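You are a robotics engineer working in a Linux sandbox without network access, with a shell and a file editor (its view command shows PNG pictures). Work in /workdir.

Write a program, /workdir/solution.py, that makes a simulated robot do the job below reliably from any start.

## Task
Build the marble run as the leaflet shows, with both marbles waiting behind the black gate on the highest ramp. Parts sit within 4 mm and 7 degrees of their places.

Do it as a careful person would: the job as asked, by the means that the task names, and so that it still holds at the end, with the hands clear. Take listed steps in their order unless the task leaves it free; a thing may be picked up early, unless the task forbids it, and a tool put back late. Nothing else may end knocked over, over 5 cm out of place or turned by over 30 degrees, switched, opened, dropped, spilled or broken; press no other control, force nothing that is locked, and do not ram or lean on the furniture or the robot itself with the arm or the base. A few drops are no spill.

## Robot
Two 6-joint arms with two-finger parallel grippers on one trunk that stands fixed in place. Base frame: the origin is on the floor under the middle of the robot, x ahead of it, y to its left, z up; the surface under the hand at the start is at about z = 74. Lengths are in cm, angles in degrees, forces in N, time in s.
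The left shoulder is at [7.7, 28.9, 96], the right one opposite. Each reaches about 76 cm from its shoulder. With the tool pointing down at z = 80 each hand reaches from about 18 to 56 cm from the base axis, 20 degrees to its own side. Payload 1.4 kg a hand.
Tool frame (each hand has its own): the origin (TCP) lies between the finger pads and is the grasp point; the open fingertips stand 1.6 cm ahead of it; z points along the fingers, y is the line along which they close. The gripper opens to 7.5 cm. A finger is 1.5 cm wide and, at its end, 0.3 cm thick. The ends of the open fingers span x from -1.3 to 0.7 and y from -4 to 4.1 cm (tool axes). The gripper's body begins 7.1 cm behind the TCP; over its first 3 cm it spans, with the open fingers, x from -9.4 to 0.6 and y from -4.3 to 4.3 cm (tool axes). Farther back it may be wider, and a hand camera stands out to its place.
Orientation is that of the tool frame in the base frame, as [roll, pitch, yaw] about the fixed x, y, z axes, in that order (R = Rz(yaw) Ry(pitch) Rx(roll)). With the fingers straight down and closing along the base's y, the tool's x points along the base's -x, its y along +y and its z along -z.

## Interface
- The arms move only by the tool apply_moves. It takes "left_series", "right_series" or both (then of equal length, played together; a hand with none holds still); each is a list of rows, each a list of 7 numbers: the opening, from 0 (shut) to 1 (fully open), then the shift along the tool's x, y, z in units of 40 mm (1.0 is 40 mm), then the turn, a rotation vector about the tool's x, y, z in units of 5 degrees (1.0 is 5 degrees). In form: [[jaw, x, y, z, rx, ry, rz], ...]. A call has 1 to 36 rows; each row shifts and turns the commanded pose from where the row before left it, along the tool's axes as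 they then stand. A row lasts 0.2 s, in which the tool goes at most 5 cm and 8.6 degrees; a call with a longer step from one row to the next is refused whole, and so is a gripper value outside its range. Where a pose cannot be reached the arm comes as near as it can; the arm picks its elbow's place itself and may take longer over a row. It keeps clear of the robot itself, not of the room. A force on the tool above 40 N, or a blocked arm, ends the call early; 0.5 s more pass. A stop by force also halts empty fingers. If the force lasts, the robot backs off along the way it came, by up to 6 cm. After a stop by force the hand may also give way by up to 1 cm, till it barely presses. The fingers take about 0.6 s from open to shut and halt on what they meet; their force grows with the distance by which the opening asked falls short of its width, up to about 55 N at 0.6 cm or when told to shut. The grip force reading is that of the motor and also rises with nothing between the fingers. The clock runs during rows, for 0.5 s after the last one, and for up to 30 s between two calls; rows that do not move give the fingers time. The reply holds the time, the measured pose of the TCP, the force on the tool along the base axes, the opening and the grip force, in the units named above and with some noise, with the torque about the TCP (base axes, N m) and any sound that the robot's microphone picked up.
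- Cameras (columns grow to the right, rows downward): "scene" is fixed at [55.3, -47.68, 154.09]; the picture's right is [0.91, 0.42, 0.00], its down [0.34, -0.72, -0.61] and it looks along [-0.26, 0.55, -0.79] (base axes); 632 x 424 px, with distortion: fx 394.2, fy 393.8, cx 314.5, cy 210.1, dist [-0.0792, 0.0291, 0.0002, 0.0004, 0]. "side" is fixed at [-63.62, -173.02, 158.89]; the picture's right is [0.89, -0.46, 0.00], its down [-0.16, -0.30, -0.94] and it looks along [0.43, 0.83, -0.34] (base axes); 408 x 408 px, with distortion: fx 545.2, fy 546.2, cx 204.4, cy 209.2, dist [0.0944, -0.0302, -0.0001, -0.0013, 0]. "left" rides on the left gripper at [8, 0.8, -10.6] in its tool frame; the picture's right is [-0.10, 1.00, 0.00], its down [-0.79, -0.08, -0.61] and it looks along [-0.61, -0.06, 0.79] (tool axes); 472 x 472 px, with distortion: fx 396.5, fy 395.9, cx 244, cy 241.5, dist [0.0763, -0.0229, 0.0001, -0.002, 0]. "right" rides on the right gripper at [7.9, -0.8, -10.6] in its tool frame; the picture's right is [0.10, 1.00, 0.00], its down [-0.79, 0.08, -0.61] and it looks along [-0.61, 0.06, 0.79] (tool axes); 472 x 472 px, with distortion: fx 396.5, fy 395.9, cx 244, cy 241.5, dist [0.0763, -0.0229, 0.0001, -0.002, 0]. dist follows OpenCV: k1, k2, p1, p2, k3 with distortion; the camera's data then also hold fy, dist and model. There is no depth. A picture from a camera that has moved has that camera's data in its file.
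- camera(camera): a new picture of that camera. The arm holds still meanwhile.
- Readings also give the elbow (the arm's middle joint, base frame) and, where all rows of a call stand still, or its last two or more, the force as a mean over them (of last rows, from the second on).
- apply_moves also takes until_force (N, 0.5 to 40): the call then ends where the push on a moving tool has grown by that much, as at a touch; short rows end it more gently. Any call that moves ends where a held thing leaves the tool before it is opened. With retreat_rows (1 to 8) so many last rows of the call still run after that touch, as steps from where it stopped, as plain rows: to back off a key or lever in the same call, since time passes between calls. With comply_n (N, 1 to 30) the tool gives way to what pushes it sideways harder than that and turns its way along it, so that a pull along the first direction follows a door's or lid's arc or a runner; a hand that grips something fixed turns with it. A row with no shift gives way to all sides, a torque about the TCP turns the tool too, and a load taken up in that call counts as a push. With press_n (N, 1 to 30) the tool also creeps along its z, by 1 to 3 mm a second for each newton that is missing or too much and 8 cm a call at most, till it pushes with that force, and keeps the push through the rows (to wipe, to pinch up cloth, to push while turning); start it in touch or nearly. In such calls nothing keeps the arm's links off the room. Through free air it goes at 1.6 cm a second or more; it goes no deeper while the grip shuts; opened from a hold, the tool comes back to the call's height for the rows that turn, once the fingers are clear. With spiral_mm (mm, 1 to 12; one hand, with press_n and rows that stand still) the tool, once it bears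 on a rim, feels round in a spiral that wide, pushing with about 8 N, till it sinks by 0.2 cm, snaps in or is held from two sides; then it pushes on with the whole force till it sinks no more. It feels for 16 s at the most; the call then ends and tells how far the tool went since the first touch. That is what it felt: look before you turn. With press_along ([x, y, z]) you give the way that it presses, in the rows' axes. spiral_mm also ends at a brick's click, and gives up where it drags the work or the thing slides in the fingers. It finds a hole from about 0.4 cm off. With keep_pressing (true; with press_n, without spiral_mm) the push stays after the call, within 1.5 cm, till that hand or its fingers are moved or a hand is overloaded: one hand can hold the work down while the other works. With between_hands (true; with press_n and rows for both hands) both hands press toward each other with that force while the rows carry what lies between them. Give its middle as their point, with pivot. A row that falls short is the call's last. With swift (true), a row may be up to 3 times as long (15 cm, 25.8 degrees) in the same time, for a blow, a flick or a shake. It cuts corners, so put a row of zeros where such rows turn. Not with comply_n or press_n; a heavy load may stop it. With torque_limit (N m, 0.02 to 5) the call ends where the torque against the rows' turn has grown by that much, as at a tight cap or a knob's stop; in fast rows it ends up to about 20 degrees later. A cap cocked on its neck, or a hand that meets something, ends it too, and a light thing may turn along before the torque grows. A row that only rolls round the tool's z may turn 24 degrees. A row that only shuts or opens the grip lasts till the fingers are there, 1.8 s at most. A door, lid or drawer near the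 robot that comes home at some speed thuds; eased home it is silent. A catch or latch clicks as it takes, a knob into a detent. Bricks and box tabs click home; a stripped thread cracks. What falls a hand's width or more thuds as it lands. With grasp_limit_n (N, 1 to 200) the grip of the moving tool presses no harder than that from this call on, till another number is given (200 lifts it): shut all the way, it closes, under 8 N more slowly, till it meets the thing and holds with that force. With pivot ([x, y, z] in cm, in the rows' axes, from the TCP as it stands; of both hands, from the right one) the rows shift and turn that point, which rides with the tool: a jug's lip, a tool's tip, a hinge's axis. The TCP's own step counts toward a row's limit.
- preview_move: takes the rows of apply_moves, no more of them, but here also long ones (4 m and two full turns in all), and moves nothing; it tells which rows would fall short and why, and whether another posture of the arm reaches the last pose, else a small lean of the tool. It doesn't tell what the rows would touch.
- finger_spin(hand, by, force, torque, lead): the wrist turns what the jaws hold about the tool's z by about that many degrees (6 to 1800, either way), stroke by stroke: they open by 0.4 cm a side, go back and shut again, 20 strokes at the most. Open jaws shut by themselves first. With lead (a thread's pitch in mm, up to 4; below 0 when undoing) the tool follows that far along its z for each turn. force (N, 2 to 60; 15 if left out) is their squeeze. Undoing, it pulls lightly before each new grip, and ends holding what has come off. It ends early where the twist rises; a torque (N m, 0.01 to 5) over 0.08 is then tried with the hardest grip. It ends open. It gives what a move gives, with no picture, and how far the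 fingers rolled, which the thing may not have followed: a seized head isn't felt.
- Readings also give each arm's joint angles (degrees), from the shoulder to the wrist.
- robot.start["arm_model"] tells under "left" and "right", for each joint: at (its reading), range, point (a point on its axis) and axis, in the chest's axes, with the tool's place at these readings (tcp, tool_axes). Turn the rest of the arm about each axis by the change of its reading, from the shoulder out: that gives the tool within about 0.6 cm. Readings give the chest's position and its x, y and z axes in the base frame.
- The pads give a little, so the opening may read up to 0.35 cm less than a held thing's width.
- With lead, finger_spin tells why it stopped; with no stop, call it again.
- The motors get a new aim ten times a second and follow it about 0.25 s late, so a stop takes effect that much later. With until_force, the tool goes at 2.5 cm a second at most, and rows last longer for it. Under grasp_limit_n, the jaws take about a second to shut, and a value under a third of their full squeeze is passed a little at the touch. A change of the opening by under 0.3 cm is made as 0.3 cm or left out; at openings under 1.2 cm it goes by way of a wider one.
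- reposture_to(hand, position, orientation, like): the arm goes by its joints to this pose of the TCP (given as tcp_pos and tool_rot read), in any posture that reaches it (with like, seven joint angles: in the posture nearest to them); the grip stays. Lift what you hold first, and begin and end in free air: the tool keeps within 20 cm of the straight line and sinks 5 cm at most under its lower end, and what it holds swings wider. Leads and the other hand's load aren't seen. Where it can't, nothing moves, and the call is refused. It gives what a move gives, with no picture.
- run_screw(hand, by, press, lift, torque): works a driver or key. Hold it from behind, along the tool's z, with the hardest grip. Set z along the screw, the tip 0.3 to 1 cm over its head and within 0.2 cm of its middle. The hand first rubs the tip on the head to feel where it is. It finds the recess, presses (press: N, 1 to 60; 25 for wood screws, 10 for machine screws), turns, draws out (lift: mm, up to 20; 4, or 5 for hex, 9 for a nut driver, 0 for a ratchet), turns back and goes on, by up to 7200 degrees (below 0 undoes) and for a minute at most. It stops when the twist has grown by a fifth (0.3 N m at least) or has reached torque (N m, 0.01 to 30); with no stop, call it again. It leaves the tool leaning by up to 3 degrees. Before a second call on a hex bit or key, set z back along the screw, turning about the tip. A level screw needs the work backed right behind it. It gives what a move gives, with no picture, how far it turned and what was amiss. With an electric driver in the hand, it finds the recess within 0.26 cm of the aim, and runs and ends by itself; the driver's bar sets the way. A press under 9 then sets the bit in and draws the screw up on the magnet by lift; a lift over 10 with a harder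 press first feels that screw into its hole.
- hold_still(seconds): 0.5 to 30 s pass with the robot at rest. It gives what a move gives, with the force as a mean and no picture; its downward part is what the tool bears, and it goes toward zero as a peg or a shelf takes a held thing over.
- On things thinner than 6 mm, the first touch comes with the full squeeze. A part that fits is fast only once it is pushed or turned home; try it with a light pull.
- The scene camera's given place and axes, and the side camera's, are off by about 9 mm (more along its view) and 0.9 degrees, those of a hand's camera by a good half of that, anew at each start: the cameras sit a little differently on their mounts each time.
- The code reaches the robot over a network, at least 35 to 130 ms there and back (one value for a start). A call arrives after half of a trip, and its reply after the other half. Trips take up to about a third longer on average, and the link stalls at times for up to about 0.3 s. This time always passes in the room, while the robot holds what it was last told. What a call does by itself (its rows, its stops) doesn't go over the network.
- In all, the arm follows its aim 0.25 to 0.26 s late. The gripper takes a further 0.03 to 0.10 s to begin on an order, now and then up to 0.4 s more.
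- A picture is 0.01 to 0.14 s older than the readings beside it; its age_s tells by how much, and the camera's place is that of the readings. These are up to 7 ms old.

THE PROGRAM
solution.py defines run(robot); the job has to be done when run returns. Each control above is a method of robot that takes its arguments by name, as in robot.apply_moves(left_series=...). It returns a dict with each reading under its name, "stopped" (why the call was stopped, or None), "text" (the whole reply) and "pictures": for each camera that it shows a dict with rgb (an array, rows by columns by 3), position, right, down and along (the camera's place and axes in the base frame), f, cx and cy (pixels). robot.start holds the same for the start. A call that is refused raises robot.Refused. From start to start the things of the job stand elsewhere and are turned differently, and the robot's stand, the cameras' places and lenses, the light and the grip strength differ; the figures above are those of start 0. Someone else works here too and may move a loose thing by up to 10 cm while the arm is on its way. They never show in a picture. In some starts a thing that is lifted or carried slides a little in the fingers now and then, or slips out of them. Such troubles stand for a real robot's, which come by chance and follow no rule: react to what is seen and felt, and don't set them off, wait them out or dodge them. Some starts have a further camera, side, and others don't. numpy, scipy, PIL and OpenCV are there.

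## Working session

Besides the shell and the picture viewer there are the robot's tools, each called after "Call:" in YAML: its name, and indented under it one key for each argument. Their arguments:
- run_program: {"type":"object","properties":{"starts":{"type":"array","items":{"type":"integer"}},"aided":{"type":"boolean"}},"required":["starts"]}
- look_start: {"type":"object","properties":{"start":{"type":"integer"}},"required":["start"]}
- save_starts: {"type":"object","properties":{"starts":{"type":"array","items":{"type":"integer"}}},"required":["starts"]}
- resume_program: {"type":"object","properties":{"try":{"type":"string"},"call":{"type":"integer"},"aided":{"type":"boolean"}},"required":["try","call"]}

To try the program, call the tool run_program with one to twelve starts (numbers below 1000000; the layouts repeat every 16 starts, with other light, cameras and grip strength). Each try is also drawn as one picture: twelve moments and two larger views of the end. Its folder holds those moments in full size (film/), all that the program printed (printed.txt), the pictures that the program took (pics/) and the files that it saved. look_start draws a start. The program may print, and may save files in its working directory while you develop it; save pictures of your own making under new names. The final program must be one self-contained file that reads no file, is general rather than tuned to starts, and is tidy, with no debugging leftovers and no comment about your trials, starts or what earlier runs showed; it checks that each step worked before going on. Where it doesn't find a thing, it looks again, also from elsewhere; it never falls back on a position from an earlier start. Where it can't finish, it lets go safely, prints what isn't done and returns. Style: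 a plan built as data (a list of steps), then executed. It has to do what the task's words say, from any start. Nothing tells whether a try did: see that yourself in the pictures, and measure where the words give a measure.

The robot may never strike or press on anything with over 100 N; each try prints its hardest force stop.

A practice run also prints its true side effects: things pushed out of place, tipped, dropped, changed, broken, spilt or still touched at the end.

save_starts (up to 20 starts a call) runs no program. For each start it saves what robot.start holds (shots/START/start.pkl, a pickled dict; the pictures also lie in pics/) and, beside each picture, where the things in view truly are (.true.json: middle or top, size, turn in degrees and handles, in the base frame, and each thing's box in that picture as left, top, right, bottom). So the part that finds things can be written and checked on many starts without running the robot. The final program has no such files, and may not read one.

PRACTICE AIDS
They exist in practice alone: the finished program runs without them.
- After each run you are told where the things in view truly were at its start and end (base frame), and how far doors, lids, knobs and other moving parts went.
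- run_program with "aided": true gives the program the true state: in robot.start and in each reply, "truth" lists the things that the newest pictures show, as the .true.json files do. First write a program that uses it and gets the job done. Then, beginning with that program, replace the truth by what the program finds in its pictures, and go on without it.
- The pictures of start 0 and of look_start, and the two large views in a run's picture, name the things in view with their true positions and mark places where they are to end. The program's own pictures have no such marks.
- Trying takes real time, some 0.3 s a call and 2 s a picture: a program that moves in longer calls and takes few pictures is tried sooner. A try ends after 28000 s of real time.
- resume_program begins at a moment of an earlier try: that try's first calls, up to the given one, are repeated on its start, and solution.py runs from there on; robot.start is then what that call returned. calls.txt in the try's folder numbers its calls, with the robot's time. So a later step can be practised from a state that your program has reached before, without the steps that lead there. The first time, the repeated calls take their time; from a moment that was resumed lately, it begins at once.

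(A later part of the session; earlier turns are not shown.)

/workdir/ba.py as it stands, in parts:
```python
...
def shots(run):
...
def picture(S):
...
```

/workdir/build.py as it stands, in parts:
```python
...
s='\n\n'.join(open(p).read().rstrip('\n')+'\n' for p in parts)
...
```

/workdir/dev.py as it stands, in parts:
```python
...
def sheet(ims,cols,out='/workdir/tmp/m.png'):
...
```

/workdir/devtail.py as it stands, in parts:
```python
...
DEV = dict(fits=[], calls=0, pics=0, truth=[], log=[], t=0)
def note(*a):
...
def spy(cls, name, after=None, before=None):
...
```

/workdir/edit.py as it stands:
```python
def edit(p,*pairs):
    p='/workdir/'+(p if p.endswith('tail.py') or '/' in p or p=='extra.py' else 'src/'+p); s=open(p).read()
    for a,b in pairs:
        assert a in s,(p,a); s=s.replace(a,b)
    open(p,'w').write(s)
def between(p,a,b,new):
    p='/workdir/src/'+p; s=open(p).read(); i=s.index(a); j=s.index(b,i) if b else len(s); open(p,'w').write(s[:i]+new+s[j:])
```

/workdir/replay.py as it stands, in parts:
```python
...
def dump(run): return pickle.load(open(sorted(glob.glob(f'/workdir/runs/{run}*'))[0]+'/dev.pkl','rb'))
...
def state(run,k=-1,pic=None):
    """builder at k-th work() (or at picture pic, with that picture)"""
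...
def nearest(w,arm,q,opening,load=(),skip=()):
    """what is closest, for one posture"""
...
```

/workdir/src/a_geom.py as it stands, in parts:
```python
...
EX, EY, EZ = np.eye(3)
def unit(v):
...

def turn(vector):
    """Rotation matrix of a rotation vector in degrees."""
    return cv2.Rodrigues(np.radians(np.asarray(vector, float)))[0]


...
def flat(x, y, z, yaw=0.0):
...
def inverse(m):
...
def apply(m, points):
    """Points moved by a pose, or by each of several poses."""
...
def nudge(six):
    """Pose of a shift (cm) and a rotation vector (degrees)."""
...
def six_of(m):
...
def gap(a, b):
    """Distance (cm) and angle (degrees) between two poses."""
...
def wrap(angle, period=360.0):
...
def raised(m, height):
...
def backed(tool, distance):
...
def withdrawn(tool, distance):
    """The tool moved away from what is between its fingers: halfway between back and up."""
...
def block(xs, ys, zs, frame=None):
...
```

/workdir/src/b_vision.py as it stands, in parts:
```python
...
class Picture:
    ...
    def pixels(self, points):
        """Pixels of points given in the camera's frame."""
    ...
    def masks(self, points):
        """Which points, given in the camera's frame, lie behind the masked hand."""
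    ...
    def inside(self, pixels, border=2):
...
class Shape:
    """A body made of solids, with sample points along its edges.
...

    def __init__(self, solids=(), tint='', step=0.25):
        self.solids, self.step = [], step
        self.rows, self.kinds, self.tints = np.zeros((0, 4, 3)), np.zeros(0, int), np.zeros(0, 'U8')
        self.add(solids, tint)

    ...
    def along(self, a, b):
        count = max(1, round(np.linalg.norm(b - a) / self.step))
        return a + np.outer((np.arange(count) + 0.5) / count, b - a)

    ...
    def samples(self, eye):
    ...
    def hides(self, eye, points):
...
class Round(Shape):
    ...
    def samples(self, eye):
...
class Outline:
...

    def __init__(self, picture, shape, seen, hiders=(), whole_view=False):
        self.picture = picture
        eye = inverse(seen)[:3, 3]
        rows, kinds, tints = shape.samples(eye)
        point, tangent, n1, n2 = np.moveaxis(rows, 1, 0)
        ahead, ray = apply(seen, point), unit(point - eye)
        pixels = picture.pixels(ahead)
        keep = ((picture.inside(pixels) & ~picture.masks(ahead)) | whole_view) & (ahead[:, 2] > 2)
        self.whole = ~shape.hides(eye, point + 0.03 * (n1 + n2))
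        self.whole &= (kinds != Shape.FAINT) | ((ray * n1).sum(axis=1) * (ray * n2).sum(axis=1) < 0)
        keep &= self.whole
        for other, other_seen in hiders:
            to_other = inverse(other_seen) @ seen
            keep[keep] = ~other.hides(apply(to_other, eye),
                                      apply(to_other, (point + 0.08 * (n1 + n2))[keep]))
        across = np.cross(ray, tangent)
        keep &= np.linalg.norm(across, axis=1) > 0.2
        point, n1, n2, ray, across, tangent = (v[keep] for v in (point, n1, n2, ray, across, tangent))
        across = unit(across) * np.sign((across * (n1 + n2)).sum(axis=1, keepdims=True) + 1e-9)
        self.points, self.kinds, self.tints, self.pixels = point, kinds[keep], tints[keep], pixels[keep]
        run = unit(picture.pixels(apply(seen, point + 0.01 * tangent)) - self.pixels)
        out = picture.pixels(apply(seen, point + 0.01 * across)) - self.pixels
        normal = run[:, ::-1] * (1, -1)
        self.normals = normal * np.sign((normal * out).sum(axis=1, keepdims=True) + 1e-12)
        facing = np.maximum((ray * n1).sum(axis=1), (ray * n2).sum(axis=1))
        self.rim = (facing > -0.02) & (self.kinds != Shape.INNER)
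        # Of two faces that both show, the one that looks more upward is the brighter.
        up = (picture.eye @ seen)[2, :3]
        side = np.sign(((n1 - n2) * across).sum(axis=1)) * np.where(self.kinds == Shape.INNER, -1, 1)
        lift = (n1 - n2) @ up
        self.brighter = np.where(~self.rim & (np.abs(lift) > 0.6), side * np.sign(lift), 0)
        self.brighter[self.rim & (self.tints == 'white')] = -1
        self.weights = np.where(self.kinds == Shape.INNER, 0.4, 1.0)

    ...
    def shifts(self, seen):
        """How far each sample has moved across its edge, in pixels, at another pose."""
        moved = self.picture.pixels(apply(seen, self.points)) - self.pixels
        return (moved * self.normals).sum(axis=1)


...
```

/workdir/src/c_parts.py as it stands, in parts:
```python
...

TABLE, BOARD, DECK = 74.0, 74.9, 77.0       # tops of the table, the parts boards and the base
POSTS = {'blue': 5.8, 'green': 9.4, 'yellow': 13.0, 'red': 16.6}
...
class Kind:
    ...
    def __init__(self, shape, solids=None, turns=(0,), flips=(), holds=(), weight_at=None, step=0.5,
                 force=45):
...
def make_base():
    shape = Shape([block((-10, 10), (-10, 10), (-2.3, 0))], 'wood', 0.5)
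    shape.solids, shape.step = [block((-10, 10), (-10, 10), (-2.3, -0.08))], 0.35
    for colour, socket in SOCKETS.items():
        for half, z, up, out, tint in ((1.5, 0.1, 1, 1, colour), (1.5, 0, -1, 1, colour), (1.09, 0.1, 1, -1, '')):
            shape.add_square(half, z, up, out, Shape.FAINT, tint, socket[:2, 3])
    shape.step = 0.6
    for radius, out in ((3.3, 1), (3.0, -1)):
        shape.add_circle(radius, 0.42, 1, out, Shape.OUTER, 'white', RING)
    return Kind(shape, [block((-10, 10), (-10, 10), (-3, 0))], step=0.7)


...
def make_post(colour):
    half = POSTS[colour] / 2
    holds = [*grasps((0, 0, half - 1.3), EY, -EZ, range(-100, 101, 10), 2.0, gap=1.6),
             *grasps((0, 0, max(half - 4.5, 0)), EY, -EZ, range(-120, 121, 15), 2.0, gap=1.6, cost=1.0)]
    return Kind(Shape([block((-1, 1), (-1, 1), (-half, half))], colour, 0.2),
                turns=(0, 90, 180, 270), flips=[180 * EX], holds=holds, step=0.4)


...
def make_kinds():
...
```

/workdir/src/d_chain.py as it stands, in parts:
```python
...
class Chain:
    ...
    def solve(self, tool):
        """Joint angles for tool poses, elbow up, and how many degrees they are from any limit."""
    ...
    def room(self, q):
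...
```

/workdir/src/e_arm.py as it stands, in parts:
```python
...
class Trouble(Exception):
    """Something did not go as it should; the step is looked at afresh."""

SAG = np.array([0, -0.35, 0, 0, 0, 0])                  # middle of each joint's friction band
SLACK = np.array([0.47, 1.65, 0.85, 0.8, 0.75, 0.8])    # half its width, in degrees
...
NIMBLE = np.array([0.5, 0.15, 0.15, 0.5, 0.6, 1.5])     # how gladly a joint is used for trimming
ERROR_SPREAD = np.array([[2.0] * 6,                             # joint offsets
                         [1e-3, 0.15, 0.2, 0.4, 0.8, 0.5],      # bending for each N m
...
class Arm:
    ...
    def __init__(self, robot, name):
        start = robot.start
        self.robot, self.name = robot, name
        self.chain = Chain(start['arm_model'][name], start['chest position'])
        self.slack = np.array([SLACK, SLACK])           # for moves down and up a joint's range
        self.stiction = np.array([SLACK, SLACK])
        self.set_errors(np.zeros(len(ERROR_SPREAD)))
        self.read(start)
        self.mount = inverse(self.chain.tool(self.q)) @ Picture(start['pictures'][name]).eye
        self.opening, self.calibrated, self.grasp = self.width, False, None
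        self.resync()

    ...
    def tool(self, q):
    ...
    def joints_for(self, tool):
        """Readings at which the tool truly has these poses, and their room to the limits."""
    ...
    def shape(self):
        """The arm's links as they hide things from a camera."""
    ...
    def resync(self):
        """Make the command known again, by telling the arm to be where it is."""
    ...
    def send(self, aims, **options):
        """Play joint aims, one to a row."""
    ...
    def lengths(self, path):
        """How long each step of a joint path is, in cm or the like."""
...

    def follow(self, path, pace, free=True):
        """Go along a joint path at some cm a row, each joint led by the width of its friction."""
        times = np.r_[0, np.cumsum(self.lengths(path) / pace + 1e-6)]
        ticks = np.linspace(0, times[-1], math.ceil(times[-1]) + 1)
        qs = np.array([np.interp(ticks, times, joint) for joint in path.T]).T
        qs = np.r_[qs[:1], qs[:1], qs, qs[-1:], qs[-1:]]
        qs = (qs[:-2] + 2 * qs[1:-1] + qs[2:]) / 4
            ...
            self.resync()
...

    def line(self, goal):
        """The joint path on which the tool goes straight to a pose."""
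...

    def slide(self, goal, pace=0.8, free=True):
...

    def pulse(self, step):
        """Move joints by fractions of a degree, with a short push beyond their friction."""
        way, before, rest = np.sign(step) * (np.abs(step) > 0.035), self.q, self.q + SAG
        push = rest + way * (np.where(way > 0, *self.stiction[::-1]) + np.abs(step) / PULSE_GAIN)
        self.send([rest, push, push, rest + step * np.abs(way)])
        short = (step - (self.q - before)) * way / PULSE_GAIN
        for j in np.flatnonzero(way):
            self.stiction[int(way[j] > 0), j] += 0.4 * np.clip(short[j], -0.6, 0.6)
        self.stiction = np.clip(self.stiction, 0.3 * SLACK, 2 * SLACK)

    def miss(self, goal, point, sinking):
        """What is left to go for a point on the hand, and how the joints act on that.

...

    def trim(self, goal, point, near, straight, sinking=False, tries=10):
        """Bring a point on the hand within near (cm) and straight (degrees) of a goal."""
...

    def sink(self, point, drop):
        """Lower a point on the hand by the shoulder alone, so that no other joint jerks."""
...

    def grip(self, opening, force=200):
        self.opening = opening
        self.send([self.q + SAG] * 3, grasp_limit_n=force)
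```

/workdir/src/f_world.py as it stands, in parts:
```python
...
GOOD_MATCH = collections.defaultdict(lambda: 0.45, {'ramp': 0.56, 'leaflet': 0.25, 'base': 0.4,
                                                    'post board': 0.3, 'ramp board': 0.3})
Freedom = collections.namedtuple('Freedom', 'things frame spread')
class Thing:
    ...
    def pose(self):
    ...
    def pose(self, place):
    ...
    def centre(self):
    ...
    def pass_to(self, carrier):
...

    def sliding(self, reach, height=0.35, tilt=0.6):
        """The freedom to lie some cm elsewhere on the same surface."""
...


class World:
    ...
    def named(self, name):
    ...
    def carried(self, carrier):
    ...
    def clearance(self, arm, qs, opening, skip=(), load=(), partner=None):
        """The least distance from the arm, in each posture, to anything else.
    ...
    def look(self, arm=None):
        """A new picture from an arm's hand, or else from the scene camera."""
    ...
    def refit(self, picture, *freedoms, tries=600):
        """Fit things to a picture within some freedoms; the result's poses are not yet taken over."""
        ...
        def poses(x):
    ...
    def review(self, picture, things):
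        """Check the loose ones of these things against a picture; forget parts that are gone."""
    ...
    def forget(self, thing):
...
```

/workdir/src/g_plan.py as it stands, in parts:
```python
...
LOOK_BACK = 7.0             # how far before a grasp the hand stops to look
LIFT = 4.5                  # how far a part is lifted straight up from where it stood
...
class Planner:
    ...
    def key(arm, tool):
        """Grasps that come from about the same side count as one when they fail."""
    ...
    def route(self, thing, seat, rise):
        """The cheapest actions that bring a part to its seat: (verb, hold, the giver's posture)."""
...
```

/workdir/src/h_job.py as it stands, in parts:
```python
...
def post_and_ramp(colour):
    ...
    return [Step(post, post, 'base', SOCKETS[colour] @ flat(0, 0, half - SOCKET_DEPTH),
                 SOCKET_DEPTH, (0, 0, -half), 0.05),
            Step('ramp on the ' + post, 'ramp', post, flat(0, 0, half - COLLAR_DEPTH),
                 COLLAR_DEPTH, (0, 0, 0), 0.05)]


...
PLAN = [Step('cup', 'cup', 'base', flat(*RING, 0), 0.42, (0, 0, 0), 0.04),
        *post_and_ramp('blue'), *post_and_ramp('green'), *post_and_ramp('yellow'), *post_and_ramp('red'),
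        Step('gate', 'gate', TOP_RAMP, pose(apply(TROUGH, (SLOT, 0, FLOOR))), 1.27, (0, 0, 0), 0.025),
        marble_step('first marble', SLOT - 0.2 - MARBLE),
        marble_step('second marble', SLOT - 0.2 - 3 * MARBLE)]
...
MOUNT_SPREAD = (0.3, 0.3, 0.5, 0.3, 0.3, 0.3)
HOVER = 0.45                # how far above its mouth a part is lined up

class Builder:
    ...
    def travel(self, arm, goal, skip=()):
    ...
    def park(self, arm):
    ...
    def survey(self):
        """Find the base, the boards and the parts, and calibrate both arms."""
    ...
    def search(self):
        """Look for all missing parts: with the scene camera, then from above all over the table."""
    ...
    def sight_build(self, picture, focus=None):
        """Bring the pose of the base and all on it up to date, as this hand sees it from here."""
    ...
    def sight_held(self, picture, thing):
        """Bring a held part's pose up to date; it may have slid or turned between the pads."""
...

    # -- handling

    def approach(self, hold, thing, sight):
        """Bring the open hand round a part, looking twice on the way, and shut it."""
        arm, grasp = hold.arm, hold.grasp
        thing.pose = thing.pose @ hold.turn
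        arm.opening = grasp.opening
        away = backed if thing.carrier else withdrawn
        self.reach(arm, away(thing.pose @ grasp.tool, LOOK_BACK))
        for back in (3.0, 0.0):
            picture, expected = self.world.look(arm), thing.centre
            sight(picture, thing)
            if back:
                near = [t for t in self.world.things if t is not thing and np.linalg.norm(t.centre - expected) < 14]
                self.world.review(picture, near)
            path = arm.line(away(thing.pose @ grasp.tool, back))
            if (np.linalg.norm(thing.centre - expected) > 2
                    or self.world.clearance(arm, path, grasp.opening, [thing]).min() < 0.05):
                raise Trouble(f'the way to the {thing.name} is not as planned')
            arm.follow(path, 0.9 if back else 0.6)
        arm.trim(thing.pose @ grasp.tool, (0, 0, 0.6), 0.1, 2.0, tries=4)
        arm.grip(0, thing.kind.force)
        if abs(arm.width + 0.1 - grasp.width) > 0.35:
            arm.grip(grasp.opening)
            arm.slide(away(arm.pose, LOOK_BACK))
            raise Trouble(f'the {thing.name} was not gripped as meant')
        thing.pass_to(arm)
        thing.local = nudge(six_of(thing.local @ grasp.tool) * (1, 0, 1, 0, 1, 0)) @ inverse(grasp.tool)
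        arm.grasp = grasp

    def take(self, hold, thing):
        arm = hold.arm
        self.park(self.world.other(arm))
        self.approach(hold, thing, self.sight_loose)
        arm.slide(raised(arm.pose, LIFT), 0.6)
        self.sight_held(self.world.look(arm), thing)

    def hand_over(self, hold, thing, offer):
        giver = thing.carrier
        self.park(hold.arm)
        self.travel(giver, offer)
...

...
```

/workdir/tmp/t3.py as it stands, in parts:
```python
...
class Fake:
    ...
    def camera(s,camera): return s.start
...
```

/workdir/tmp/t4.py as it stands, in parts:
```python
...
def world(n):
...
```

View /workdir/tmp/m.png

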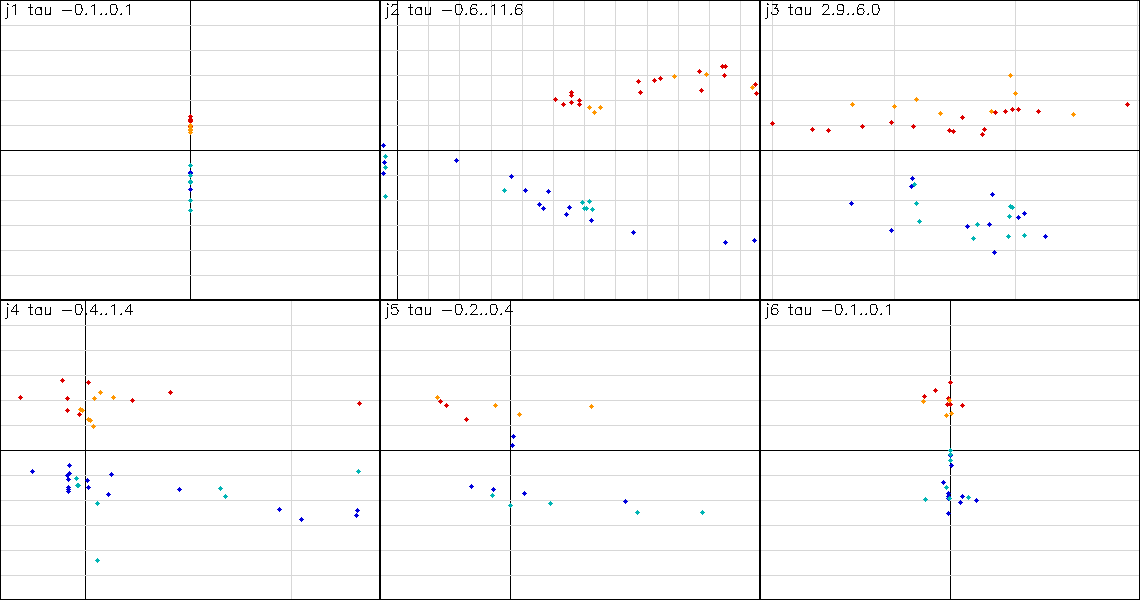

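```bash
cd /workdir; cat > tmp/f2.py <<'EOF'
import sys; sys.path.insert(0,'/workdir')
from replay import *
def tr(S,name): return [t for t in S['truth'] if name in t['name']][0]
D=dump('015'); out=[]
for n,S in D['shots'].items():
    B=S['fits'][-1]['poses'][0]; post=[t for t in S['things'] if t[0]=='blue post'][0][1]
    b=tr(S,'base'); TB=flat(*b['centre'][:2],76.6,b['yaw']); t=apply(inverse(TB),tr(S,'blue')['centre'])
    out.append(np.r_[apply(inverse(B),post[:3,3])-t, unit(apply(inverse(B),post[:3,3])-apply(inverse(B),S['eye'][:3,3]))])
print('mine-true, ray',np.mean(out,0),np.std(out,0)[:3])
D=dump('014')
for n in range(24,28):
    S=D['shots'][n]; B=S['fits'][-1]['poses'][0]; post=S['fits'][0]['poses'][0]; t=apply(inverse(TB),tr(S,'blue')['centre'])
    print(n,apply(inverse(B),post[:3,3]),t,tr(S,'blue')['tilt'],'my axis',(inverse(B)@post)[:3,2])
EOF
python3 tmp/f2.py
cat > tmp/b2.py <<'EOF'
import sys; sys.path.insert(0,'/workdir')
from ba import *
K=make_kinds(); S=shots('014'); ims=[]
for n,box in ((27,(130,180,270,340)),(22,(130,170,290,360))):
    p=picture(S[n]); im=np.clip(255*(p.rgb/160)**.7,0,255).astype(np.uint8)[::-1,::-1]; x0,y0,x1,y1=box
    ims.append(cv2.resize(im[y0:y1,x0:x1],None,fx=4,fy=4,interpolation=cv2.INTER_CUBIC))
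sheet(ims,2)
EOF
python3 tmp/b2.py
```

```text
mine-true, ray [-0.15 -0.04 -0.33 -0.38 -0.1  -0.92] [0.03 0.03 0.03]
24 [ 5.9  -0.99  6.24] [ 6.08 -0.98  6.6 ] 1 my axis [-0.01 -0.02  1.  ]
25 [ 5.64 -0.97  3.34] [ 5.78 -0.9   3.7 ] 1 my axis [ 0.01 -0.01  1.  ]
26 [ 6.04 -0.79  3.37] [ 6.17 -0.77  3.7 ] 1 my axis [ 0.01 -0.    1.  ]
27 [ 5.81 -0.95  3.36] [ 5.98 -0.89  3.7 ] 1 my axis [ 0.   -0.01  1.  ]
```

View /workdir/tmp/m.png

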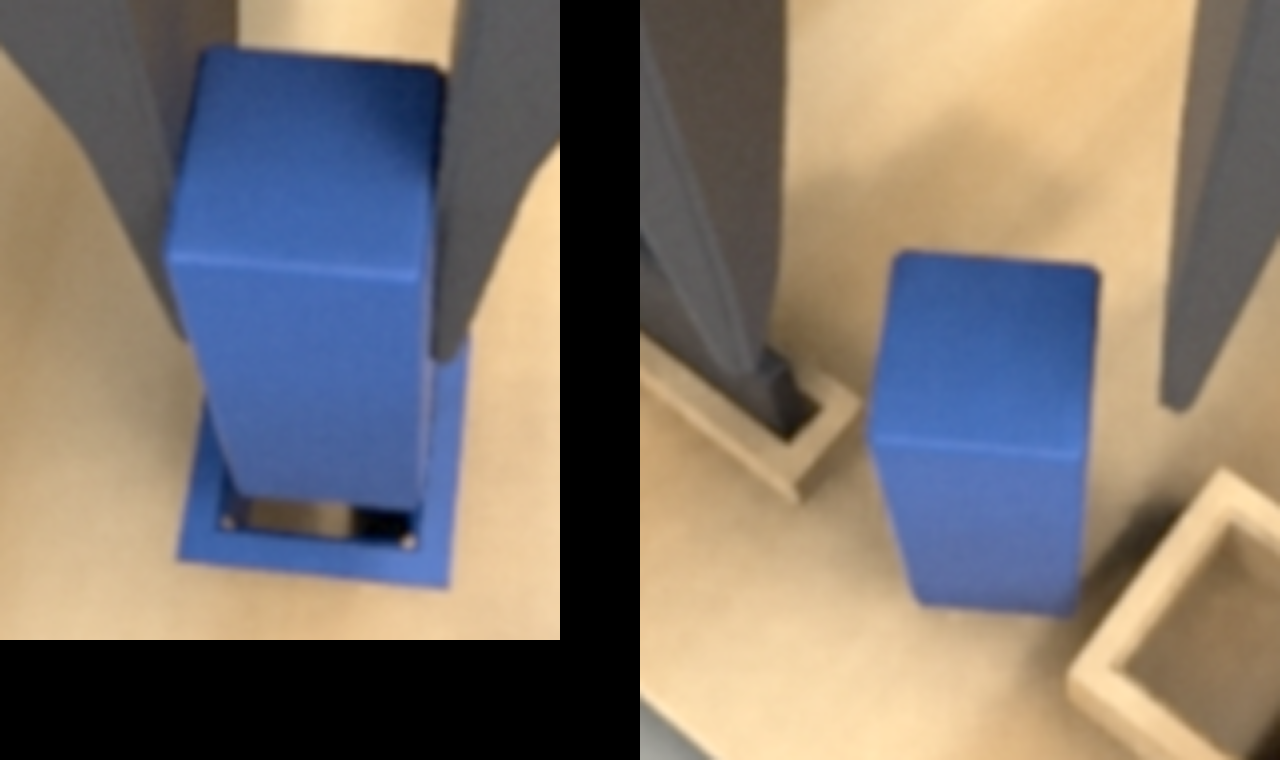

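```bash
cd /workdir
python3 - <<'EOF'
from edit import *
between('b_vision.py',"    def __init__(self, picture, shape, seen, hiders=(), whole_view=False):","        # Of two faces that both show",'''    def __init__(self, picture, shape, seen, hiders=(), whole_view=False):
        self.picture = picture
        eye = inverse(seen)[:3, 3]
        rows, kinds, tints = shape.samples(eye)
        point, tangent, n1, n2 = np.moveaxis(rows, 1, 0)
        ahead, ray = apply(seen, point), unit(point - eye)
        self.whole = ~shape.hides(eye, point + 0.03 * (n1 + n2))
        self.whole &= (kinds != Shape.FAINT) | (dot(ray, n1) * dot(ray, n2) < 0)
        keep = (picture.inside(picture.pixels(ahead)) & ~picture.masks(ahead)) | whole_view
        keep &= self.whole & (ahead[:, 2] > 2) & (np.abs(dot(ray, tangent)) < 0.98)
        for other, other_seen in hiders:
            to_other = inverse(other_seen) @ seen
            keep[keep] = ~other.hides(apply(to_other, eye),
                                      apply(to_other, (point + 0.08 * (n1 + n2))[keep]))
        point, tangent, n1, n2 = np.moveaxis(rows[keep], 1, 0)
        ray, self.kinds, self.tints = ray[keep], kinds[keep], tints[keep]
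        across = unit(np.cross(ray, tangent))
        across *= np.sign(dot(across, n1 + n2) + 1e-9)[:, None]
        self.rim = (np.maximum(dot(ray, n1), dot(ray, n2)) > -0.02) & (self.kinds != Shape.INNER)
        rounding = shape.rounding * (self.kinds == Shape.OUTER) * (dot(n1, n2) < 0.5)
        bulge = np.where(self.rim[:, None], across, unit(n1 + n2))
        self.points = point + rounding[:, None] * (bulge - n1 - n2)
        self.pixels, along, out = (picture.pixels(apply(seen, self.points + 0.01 * way))
                                   for way in (0, tangent, across))
        normal = unit(along - self.pixels)[:, ::-1] * (1, -1)
        self.normals = normal * np.sign(dot(normal, out - self.pixels) + 1e-12)[:, None]
''')
edit('b_vision.py',("np.sign(((n1 - n2) * across).sum(axis=1))","np.sign(dot(n1 - n2, across))"),
("        return (moved * self.normals).sum(axis=1)","        return dot(moved, self.normals)"),
("""    def __init__(self, solids=(), tint='', step=0.25):
        self.solids, self.step = [], step
""","""    def __init__(self, solids=(), tint='', step=0.25, rounding=0.0):
        self.solids, self.step, self.rounding = [], step, rounding
"""),
("""        count = max(1, round(np.linalg.norm(b - a) / self.step))
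""","""        a, b = a + self.rounding * unit(b - a), b + self.rounding * unit(a - b)
        count = max(1, round(np.linalg.norm(b - a) / self.step))
"""))
edit('a_geom.py',("def turn(vector):","def dot(a, b):\n    return (a * b).sum(axis=-1)\n\n\ndef turn(vector):"))
edit('c_parts.py',("74.0, 74.9, 77.0 ","74.0, 74.9, 76.6 "),("[block((-10, 10), (-10, 10), (-3, 0))]","[block((-10, 10), (-10, 10), (TABLE - DECK, 0))]"),
("(-half, half))], colour, 0.2)","(-half, half))], colour, 0.2, 0.15)"))
EOF
cat > tmp/f3.py <<'EOF'
import sys; sys.path.insert(0,'/workdir')
from replay import *
def tr(S,name): return [t for t in S['truth'] if name in t['name']][0]
D=dump('014'); D2=dump('015'); b0=tr(D['shots'][24],'base'); TB=flat(*b0['centre'][:2],76.6,b0['yaw'])
cases=[state(D,pic=n)+(D['shots'][n],) for n in (24,25,26,27)]+[state(D2,pic=n)+(D2['shots'][n],) for n in (35,45,55,65)]
for r in (0,0.1,0.14,0.18,0.22):
    out=[]
    for b,p,S in cases:
        post,=b.world.named('blue post'); post.kind.shape=Shape([block((-1,1),(-1,1),(-2.9,2.9))],'blue',0.2,r)
        b.sight_build(p); b.sight_held(p,post); f=b.sight_held(p,post)
        out.append(np.r_[apply(inverse(b.built['base'].pose),post.centre)-apply(inverse(TB),tr(S,'blue')['centre']),f.match])
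    print(r,np.mean(out,0),np.std(out,0))
EOF
python3 tmp/f3.py
```

```text
0 [-0.15 -0.02 -0.35  0.59] [0.02 0.03 0.04 0.03]
0.1 [-0.02  0.   -0.04  0.61] [0.03 0.03 0.03 0.03]
0.14 [0.04 0.02 0.09 0.58] [0.03 0.02 0.03 0.05]
0.18 [0.1  0.03 0.23 0.59] [0.03 0.02 0.03 0.07]
0.22 [0.15 0.04 0.35 0.6 ] [0.02 0.03 0.02 0.08]
```

```bash
cd /workdir; python3 - <<'EOF'
from edit import *
edit('c_parts.py',("colour, 0.2, 0.15)","colour, 0.2, 0.115)"))
between('e_arm.py',"SAG = np.array","ERROR_SPREAD",'''SAG = np.array([0, 0.025, 0.065, 0.2, 0.9, 0])              # degrees for each N m of weight
FRICTION = np.array([[0.5, 0.42, 0.35, 0.78, 0.78, 0.82],   # degrees of aim that it swallows,
                     [0, 0.115, 0.15, 0.25, 0.3, 0]])       # and more for each N m
PULSE_GAIN = np.array([0.45, 0.9, 0.7, 0.55, 0.5, 0.5])
LEAST_STEP = np.array([0.25, 0.2, 0.25, 0.03, 0.03, 0.06])
NIMBLE = np.array([0.12, 0.12, 0.12, 0.6, 0.6, 1.5])        # how gladly a joint is used to trim
''')
edit('e_arm.py',("""        self.slack = np.array([SLACK, SLACK])           # for moves down and up a joint's range
        self.stiction = np.array([SLACK, SLACK])
""","""        self.slack, self.stiction = np.ones((2, 2, 6))  # learnt factors on friction, down and up
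"""))
between('e_arm.py',"    def follow(self","    def line(self",'''    def lead(self, q, way=0, factors=np.ones((2, 6))):
        """The aim that holds the joints at q, or just makes them move on up or down."""
        torques = self.chain.torques(q)
        friction = (FRICTION[0] + FRICTION[1] * np.abs(torques)) * np.where(way > 0, *factors[::-1])
        return q - SAG * torques + way * friction

    @staticmethod
    def learn(factors, way, short):
        """Correct the factors on friction by how far the joints fell short."""
        for j in np.flatnonzero(way):
            side = int(way[j] > 0)
            factors[side, j] = np.clip(factors[side, j] + np.clip(short[j], -0.2, 0.2), 0.4, 1.9)

    def follow(self, path, pace, free=True):
        """Go along a joint path at some cm a row, each joint led by the width of its friction."""
        times = np.r_[0, np.cumsum(self.lengths(path) / pace + 1e-6)]
        ticks = np.linspace(0, times[-1], math.ceil(times[-1]) + 1)
        qs = np.array([np.interp(ticks, times, joint) for joint in path.T]).T
        qs = np.r_[qs[:1], qs[:1], qs, qs[-1:], qs[-1:]]
        qs = (qs[:-2] + 2 * qs[1:-1] + qs[2:]) / 4
        way, aims = np.zeros(6), []
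        for before, q in zip(qs, qs[1:]):
            way = np.where(np.abs(q - before) > 0.004, np.sign(q - before), way)
            way *= np.ptp(path, axis=0) > 0.12
            aims.append(self.lead(q, way, self.slack))
        self.send(aims + aims[-1:] * 2 + [self.lead(path[-1])])
        if free and np.abs(path[-1] - self.q).max() > 1.5:
            self.resync()
        elif free:
            way *= np.abs(path[-1] - path[0]) > 2
            self.learn(self.slack, way, 0.2 * (path[-1] - self.q) * way)

''')
between('e_arm.py',"    def pulse(self","    def miss(self",'''    def pulse(self, step):
        """Move joints by fractions of a degree, with a short push beyond their friction."""
        way, before = np.sign(step), self.q
        push = self.lead(before, way, self.stiction) + step / PULSE_GAIN
        self.send([self.lead(before), push, push, self.lead(before + step)])
        self.learn(self.stiction, way, 0.4 * (before + step - self.q) * way / PULSE_GAIN)

''')
between('e_arm.py',"    def trim(self","    def sink(self",'''    def trim(self, goal, point, near, straight, sinking=False):
        """One pulse that brings a point on the hand toward a goal. True if none is needed.

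        near is the miss (cm) that is put up with along each axis, straight that in degrees.
        """
        scale = np.r_[np.ones(3) * near, [straight] * 3]
        left, slopes = self.miss(goal, point, sinking)
        left, slopes = left / scale, slopes / scale[:, None]
        if np.linalg.norm(left.reshape(2, 3), axis=1).max() < 1:
            return True
        for _ in range(2):
            step = np.linalg.solve(slopes.T @ slopes + np.diag(0.12 / NIMBLE ** 2), slopes.T @ left)
            slopes = slopes * (np.abs(step) > LEAST_STEP)
        step[np.abs(step) < LEAST_STEP] = 0
        if step.any():
            self.pulse(step / max(1, np.abs(step).max() / 1.5))
        return not step.any()

''')
edit('e_arm.py',("self.send([self.q + SAG] * 3, grasp_limit_n=force)","self.send([self.lead(self.q)] * 3, grasp_limit_n=force)"))
edit('f_world.py',("height=0.35, tilt=0.6","height=0.25, tilt=0.6"))

between('h_job.py',"    # -- handling",None,'''    # -- handling

    def approach(self, hold, thing, sight):
        """Bring the open hand round a part, looking twice on the way, and shut it."""
        arm, grasp = hold.arm, hold.grasp
        thing.pose = thing.pose @ hold.turn
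        arm.opening = grasp.opening
        away = backed if thing.carrier else withdrawn
        self.reach(arm, away(thing.pose @ grasp.tool, LOOK_BACK))
        for back in (3.0, 0.0):
            picture, expected = self.world.look(arm), thing.centre
            sight(picture, thing)
            if back:
                self.world.review(picture, [other for other in self.world.things if other is not thing
                                            and np.linalg.norm(other.centre - expected) < 14])
            path = arm.line(away(thing.pose @ grasp.tool, back))
            if (np.linalg.norm(thing.centre - expected) > 2
                    or self.world.clearance(arm, path, grasp.opening, [thing]).min() < 0.0):
                raise Trouble(f'the way to the {thing.name} is not as planned')
            arm.follow(path, 0.9 if back else 0.6)
        for _ in range(4):
            if arm.trim(thing.pose @ grasp.tool, (0, 0, 0.6), (0.1, 0.1, 0.3), 2.5):
                break
        arm.grip(0, thing.kind.force)
        if abs(arm.width - grasp.width) > 0.35:
            self.planner.failed[self.planner.key(arm, thing.pose @ grasp.tool)] += 1
            arm.grip(grasp.opening)
            arm.slide(away(arm.pose, LOOK_BACK))
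            raise Trouble(f'the {thing.name} was not gripped as meant')
        thing.pass_to(arm)
        thing.local = nudge(six_of(thing.local @ grasp.tool) * (1, 0, 1, 0, 1, 0)) @ inverse(grasp.tool)
        arm.grasp = grasp

    def take(self, hold, thing):
        arm = hold.arm
        self.park(self.world.other(arm))
        self.approach(hold, thing, self.sight_loose)
        arm.slide(raised(arm.pose, LIFT), 0.6)
        self.sight_held(self.world.look(arm), thing)

    def hand_over(self, hold, thing, offer):
        giver = thing.carrier
        self.park(hold.arm)
        self.travel(giver, offer)
        self.sight_held(self.world.look(giver), thing)
        self.approach(hold, thing, self.sight_held)
        giver.grip(giver.grasp.opening)
        giver.slide(backed(giver.pose, LOOK_BACK), 0.9)
        self.park(giver)
        self.sight_held(self.world.look(hold.arm), thing)

    def seat(self, step):
        """Where a step's part is let go, in the room."""
        place = self.built[step.on].pose @ step.seat
        return place if step.let_go is None else place @ pose(step.let_go)

    def put(self, hold, thing, step):
        arm, world = hold.arm, self.world
        thing.pose = thing.pose @ inverse(hold.turn)
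        placing = Placing(self, thing, step)
        self.park(world.other(arm))
        self.reach(arm, placing.goal(step.depth + 3))
        placing.sight()
        if step.depth:
            placing.insert()
        else:
            arm.slide(placing.goal(0), 0.6)
            placing.line_up(0, False)
        arm.grip(arm.grasp.opening)
        thing.pass_to(None)
        arm.slide(withdrawn(arm.pose, LOOK_BACK), 0.7)
        self.check(world.look(arm), thing, step)

    def check(self, picture, thing, step):
        """Look whether a part that was let go sits where the leaflet shows it."""
        self.sight_build(picture)
        thing.pose = seat = self.built[step.on].pose @ step.seat
        for reach in (0.15, 0.8):
            spread = reach * np.array([1, 1, 1, 7, 7, 15])
            fit = self.world.refit(picture, Freedom([thing], pose(thing.centre), spread))
            if fit.match > GOOD_MATCH[thing.name]:
                break
        else:
            self.checked(step, fit, None)
            self.world.forget(thing)
            raise Trouble(f'the {thing.name} is not where it was let go')
        thing.pose = fit.poses[thing]
        self.checked(step, fit, six_of(inverse(seat) @ thing.pose))
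        distance, angle = gap(seat @ pose(thing.kind.middle), thing.pose @ pose(thing.kind.middle))
        if distance > 0.35 or angle > 6:
            raise Trouble(f'the {thing.name} does not sit right')
        thing.pass_to(self.built['base'])
        self.built[step.label] = thing

    def checked(self, step, fit, off):
        pass

    def work(self, step):
        """One action toward a step of the plan."""
        world = self.world
        things = [thing for thing in world.named(step.part) if thing not in self.built.values()]
        held = [thing for thing in things if thing.carrier]
        if not held:
            self.search()
            things = [thing for thing in world.named(step.part) if thing not in self.built.values()]
        routes = ((thing, self.planner.route(thing, self.seat(step), step.depth + 3))
                  for thing in held or sorted(things, key=lambda thing: -abs(thing.centre[1])))
        thing, actions = next(((thing, actions) for thing, actions in routes if actions), (None, None))
        if not actions:
            raise Trouble(f'no way to bring a {step.part} to its place')
        verb, hold, offer = actions[0]
        if verb == 'take':
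            self.take(hold, thing)
        elif verb == 'pass':
            self.hand_over(hold, thing, offer)
        else:
            self.put(hold, thing, step)

    def recover(self):
        """After trouble: note what has left the hands."""
        for arm in self.world.arms:
            for thing in self.world.carried(arm):
                if arm.width < arm.grasp.width - 0.5:
                    self.world.forget(thing)

    def carry_out(self, step):
        troubles = 0
        while step.label not in self.built:
            try:
                self.work(step)
            except Trouble as trouble:
                print(f'{step.label}: {trouble}')
                troubles += 1
                if troubles > PATIENCE:
                    raise
                self.recover()


class Placing:
    """A held part on its way into its seat, steered by the hand's camera."""

    def __init__(self, builder, thing, step):
        self.builder, self.thing, self.step, self.arm = builder, thing, step, thing.carrier
        self.bias = np.zeros(3)         # where the part seems to be, from where it is

    def goal(self, height):
        """The tool's pose that has the part so high over its seat."""
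        return pose(self.bias + height * EZ) @ self.builder.seat(self.step) @ inverse(self.thing.local)

    @property
    def foot(self):
        return apply(self.thing.local, self.step.foot)

    @property
    def height(self):
        return (apply(self.arm.pose, self.foot) - apply(self.goal(0), self.foot))[2]

    def sight(self):
        picture = self.builder.world.look(self.arm)
        self.builder.sight_held(picture, self.thing)
        self.builder.sight_build(picture, self.builder.built[self.step.on])

    def line_up(self, height, sinking):
        near = self.step.play * np.array([1, 1, 3])
        for _ in range(10):
            self.sight()
            if self.arm.trim(self.goal(height), self.foot, near, 1.5, sinking):
                break

    def insert(self):
        """Line the part up just over the mouth and let it in. A rim that stops it tells its height."""
        arm, mouth = self.arm, self.step.depth
        for _ in range(6):
            q, _ = arm.joints_for(self.goal(mouth))
            q[1] += HOVER / arm.chain.slopes(q, apply(self.goal(mouth), self.foot))[2, 1]
            arm.slide(arm.tool(q), 0.6)
            self.line_up(mouth, True)
            arm.sink(self.foot, self.height - mouth + 0.35)
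            self.press(mouth - 1.0)
            if self.height < mouth - min(0.45, mouth / 2):
                self.press(-0.5)
                if self.height < 0.3:
                    return
            else:
                ray = apply(arm.pose, self.foot) - (arm.pose @ arm.mount)[:3, 3]
                self.bias += ray / ray[2] * np.clip(self.height - mouth, -0.3, 0.3)
        arm.slide(self.goal(mouth + 3), 0.6)
        raise Trouble(f'the {self.thing.name} does not go in')

    def press(self, height):
        self.arm.slide(self.goal(height), 0.35, free=False)
        self.arm.send([self.arm.lead(self.arm.q)] * 2)
        self.sight()


def run(robot):
    builder = Builder(robot)
    builder.survey()
    for step in PLAN:
        builder.carry_out(step)
    for arm in builder.world.arms:
        builder.park(arm)
''')
edit('h_job.py',("HOVER = 0.45 ","PATIENCE = 3                # how often a step may go wrong\nHOVER = 0.45 "),
("SOCKET_DEPTH, (0, 0, -half), 0.05)","SOCKET_DEPTH + 0.1, (0, 0, -half), 0.045)"),("COLLAR_DEPTH, (0, 0, 0), 0.05)","COLLAR_DEPTH, (0, 0, 0), 0.045)"))
EOF
cat > extra.py <<'EOF'
def F(arm): return np.array(DEV['reply'][arm.name + '_wrist_force'])
def tr(name, near):
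    T = [t for t in DEV['truth'] if name.split()[-1] in t['name'].split() and name.split()[0] in t['name'] and 'board' not in t['name'] and (name != 'marble' or 'glass' in t['name'])]
    return min(T, key=lambda t: np.linalg.norm(near - t['centre']), default=None)
def rel(thing):
    b = tr('base', thing.centre); t = tr(thing.name, thing.centre)
    if not b or not t: return ''
    B = flat(*b['centre'][:2], DECK, b['yaw']); mine = apply(inverse(DEV['world'].named('base')[0].pose), thing.centre); true = apply(inverse(B), t['centre'])
    DEV['base'] = b
    return f"TRUE {true} yaw {wrap(t['yaw'] - b['yaw']):.0f} tilt {t['tilt']} err {mine - true} base {b['centre'][:2]}{b['yaw']:.0f}"
def lastfit(p, k=-1): f = DEV['shots'][p]['fits'][k]; return '%.2f/%d' % (f['match'], f['count'])
spy(Builder, 'work', None, lambda b, s: note('WORK', s.label))
spy(Planner, 'route', lambda p, r, t, *a: note('route', t.name, t.centre, r and [f"{v} {h.arm.name} {h.cost:.1f} {h.grasp.tool[:3, 3].round(1)} {h.grasp.tool[:3, 2].round(1)}" for v, h, o in r]))
spy(Builder, 'checked', lambda b, r, s, f, off: note('  CHECK', s.label, '%.2f/%d' % (f.match, f.count), off, rel(list(f.poses)[0])))
def _keep(tag): return lambda b, f, *a: DEV.__setitem__(tag, f)
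spy(Builder, 'sight_build', _keep('fb')); spy(Builder, 'sight_held', _keep('fh'))
def _sh(b, f, p, t):
    if not DEV.get('placing'): note('  held by', p.arm.name, '%.2f/%d' % (f.match, f.count), f.x)
spy(Builder, 'sight_held', _sh)
def _ps(s, r):
    DEV['placing'] = False; h, b = DEV['fh'], DEV['fb']
    note('  . see h %.2f' % s.height, 'miss', s.arm.miss(s.goal(s.step.depth), s.foot, True)[0][[0, 1, 3, 4, 5]], 'held %.2f/%d' % (h.match, h.count), h.x[[0, 2, 4]], 'build %.2f/%d' % (b.match, b.count), b.x[:3])
spy(Placing, 'sight', _ps, lambda s: DEV.__setitem__('placing', True))
spy(Placing, 'line_up', lambda s, r, *a: note('  lined up h %.2f' % s.height, s.arm.miss(s.goal(s.step.depth), s.foot, True)[0][[0, 1, 3, 4, 5]], 'bias', s.bias, rel(s.thing)))
spy(Placing, 'press', lambda s, r, h: note('  pressed to %.2f: h %.2f' % (h, s.height), 'F', F(s.arm), 'slid', DEV['fh'].x[[0, 2, 4]], rel(s.thing)))
spy(Builder, 'sight_loose', lambda b, f, p, t: note('  loose', t.name, t.centre, lastfit(p.n), DEV['shots'][p.n]['fits'][-1]['x']))
spy(Arm, 'grip', lambda a, r, o, *f: note('  grip', a.name, o, a.width))
spy(Arm, 'follow', lambda a, r, p, *x, **k: np.abs(a.q - p[-1]).max() > 0.6 and note('  . follow', a.name, a.q - p[-1]))
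def _p0(a, s): DEV['q0'] = a.q; DEV['k0'] = np.where(s > 0, *a.stiction[::-1])
spy(Arm, 'pulse', lambda a, r, s: note('  . pulse', s, '->', a.q - DEV['q0'], 'K', DEV['k0'][s != 0]), _p0)
def _s0(a, aims, **k): DEV['s0'] = (a.name, a.q, a.aim, np.array(aims))
spy(Arm, 'send', lambda a, r, aims, **k: DEV.setdefault('sends', []).append((*DEV['s0'], a.q, F(a), DEV['calls'])), _s0)
_ti = Trouble.__init__
def _trouble(s, *a): _ti(s, *a); note('TROUBLE', *a)
Trouble.__init__ = _trouble
EOF
cat > lg <<'EOF'
#!/bin/bash
# lg RUN [from-pattern] [-v]
f=$(ls -d /workdir/runs/$1*)/log.txt
sed -n "/${2:-WORK}/,\$p" $f | grep -v "^  \|Traceback" | { if [ "$3" = -v ]; then cat; else grep -v "\]   \. "; fi; } | sed 's/np.float64//g; s/  */ /g; s/\[ /[/g; s/ \]/]/g; s/\([ [-]\)0\./\1./g; s/ [0-9]*s\]/]/' | cut -c1-240
EOF
chmod +x lg; python3 build.py
```

```text
2221 lines
```

Call:
run_program:
  starts: [0]
  aided: true

```text
start 0: the program ran to its end; ended at 715 s after 513 calls; force stops 0; side effects: mr post blue is still touched; picture: runs/016_start0/film.png
truly, at the start (base frame, cm): marble run base middle [41.3, -2.3, 75.5], turned -94.0 degrees; catch cup middle [31.9, -22.5, 76.3], turned -93.0 degrees; red post middle [45.4, -22.8, 83.2], turned -93.0 degrees; wooden ramp middle [24.0, 22.4, 78.4], turned -71.0 degrees; yellow post middle [45.0, -30.3, 81.4], turned -93.0 degrees; wooden ramp middle [30.1, 24.5, 78.4], turned -71.0 degrees; green post middle [39.4, -22.4, 79.6], turned -93.0 degrees; wooden ramp middle [36.1, 26.6, 78.4], turned -71.0 degrees; blue post middle [35.7, -30.2, 77.8], turned 119.0 degrees; wooden ramp middle [43.7, 23.7, 78.1], turned -68.0 degrees; start gate middle [31.5, -30.5, 76.7], turned -93.0 degrees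; glass marble middle [21.9, -11.6, 75.2], turned 93.0 degrees; glass marble middle [24.3, -28.1, 76.3], turned -93.0 degrees; ramp board middle [32.3, 25.3, 75.6], turned -71.0 degrees; post board middle [34.2, -26.2, 75.1], turned -93.0 degrees; marble run leaflet middle [66.9, 4.3, 87.3], turned -95.0 degrees
truly, at the end (base frame, cm): marble run base middle [39.5, -0.8, 75.5], turned -99.0 degrees; catch cup middle [45.0, -7.7, 78.0], turned 94.0 degrees; red post middle [45.4, -22.8, 83.2], turned -93.0 degrees; wooden ramp middle [24.0, 22.4, 78.4], turned -71.0 degrees; yellow post middle [45.0, -30.3, 81.4], turned -93.0 degrees; wooden ramp middle [30.1, 24.5, 78.4], turned -71.0 degrees; green post middle [39.4, -22.4, 79.6], turned -93.0 degrees; wooden ramp middle [36.1, 26.6, 78.4], turned -71.0 degrees; blue post middle [37.6, -6.3, 82.7], turned 81.0 degrees; wooden ramp middle [43.7, 23.7, 78.1], turned -68.0 degrees; start gate middle [31.5, -30.5, 76.7], turned -93.0 degrees; glass marble middle [21.9, -11.6, 75.2], turned 93.0 degrees; glass marble middle [24.3, -28.1, 76.3], turned -93.0 degrees; post board middle [34.2, -26.2, 75.1], turned -93.0 degrees; marble run leaflet middle [66.9, 4.3, 87.3], turned -95.0 degrees; ramp board middle [32.3, 25.3, 75.6], turned -71.0 degrees
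blue post: the blue post does not go in
blue post: the blue post does not go in
blue post: the blue post does not go in
blue post: the blue post does not go in
214, in run
    _run(Spy(robot))
    ~~~~^^^^^^^^^^^^
  File "solution.py", line 2117, in run
    builder.carry_out(step)
    ~~~~~~~~~~~~~~~~~^^^^^^
  File "solution.py", line 2047, in carry_out
    self.work(step)
    ~~~~~~~~~^^^^^^
  File "solution.py", line 2144, in g
    r = f(self, *a, **k)
  File "solution.py", line 2144, in g
    r = f(self, *a, **k)
  File "solution.py", line 2034, in work
    self.put(hold, thing, step)
    ~~~~~~~~^^^^^^^^^^^^^^^^^^^
  File "solution.py", line 1982, in put
    placing.insert()
    ~~~~~~~~~~~~~~^^
  File "solution.py", line 2105, in insert
    raise Trouble(f'the {self.thing.name} does not go in')
<run_path>.Trouble: the blue post does not go in

[513c 203p 75s] end, robot time 715.3
```

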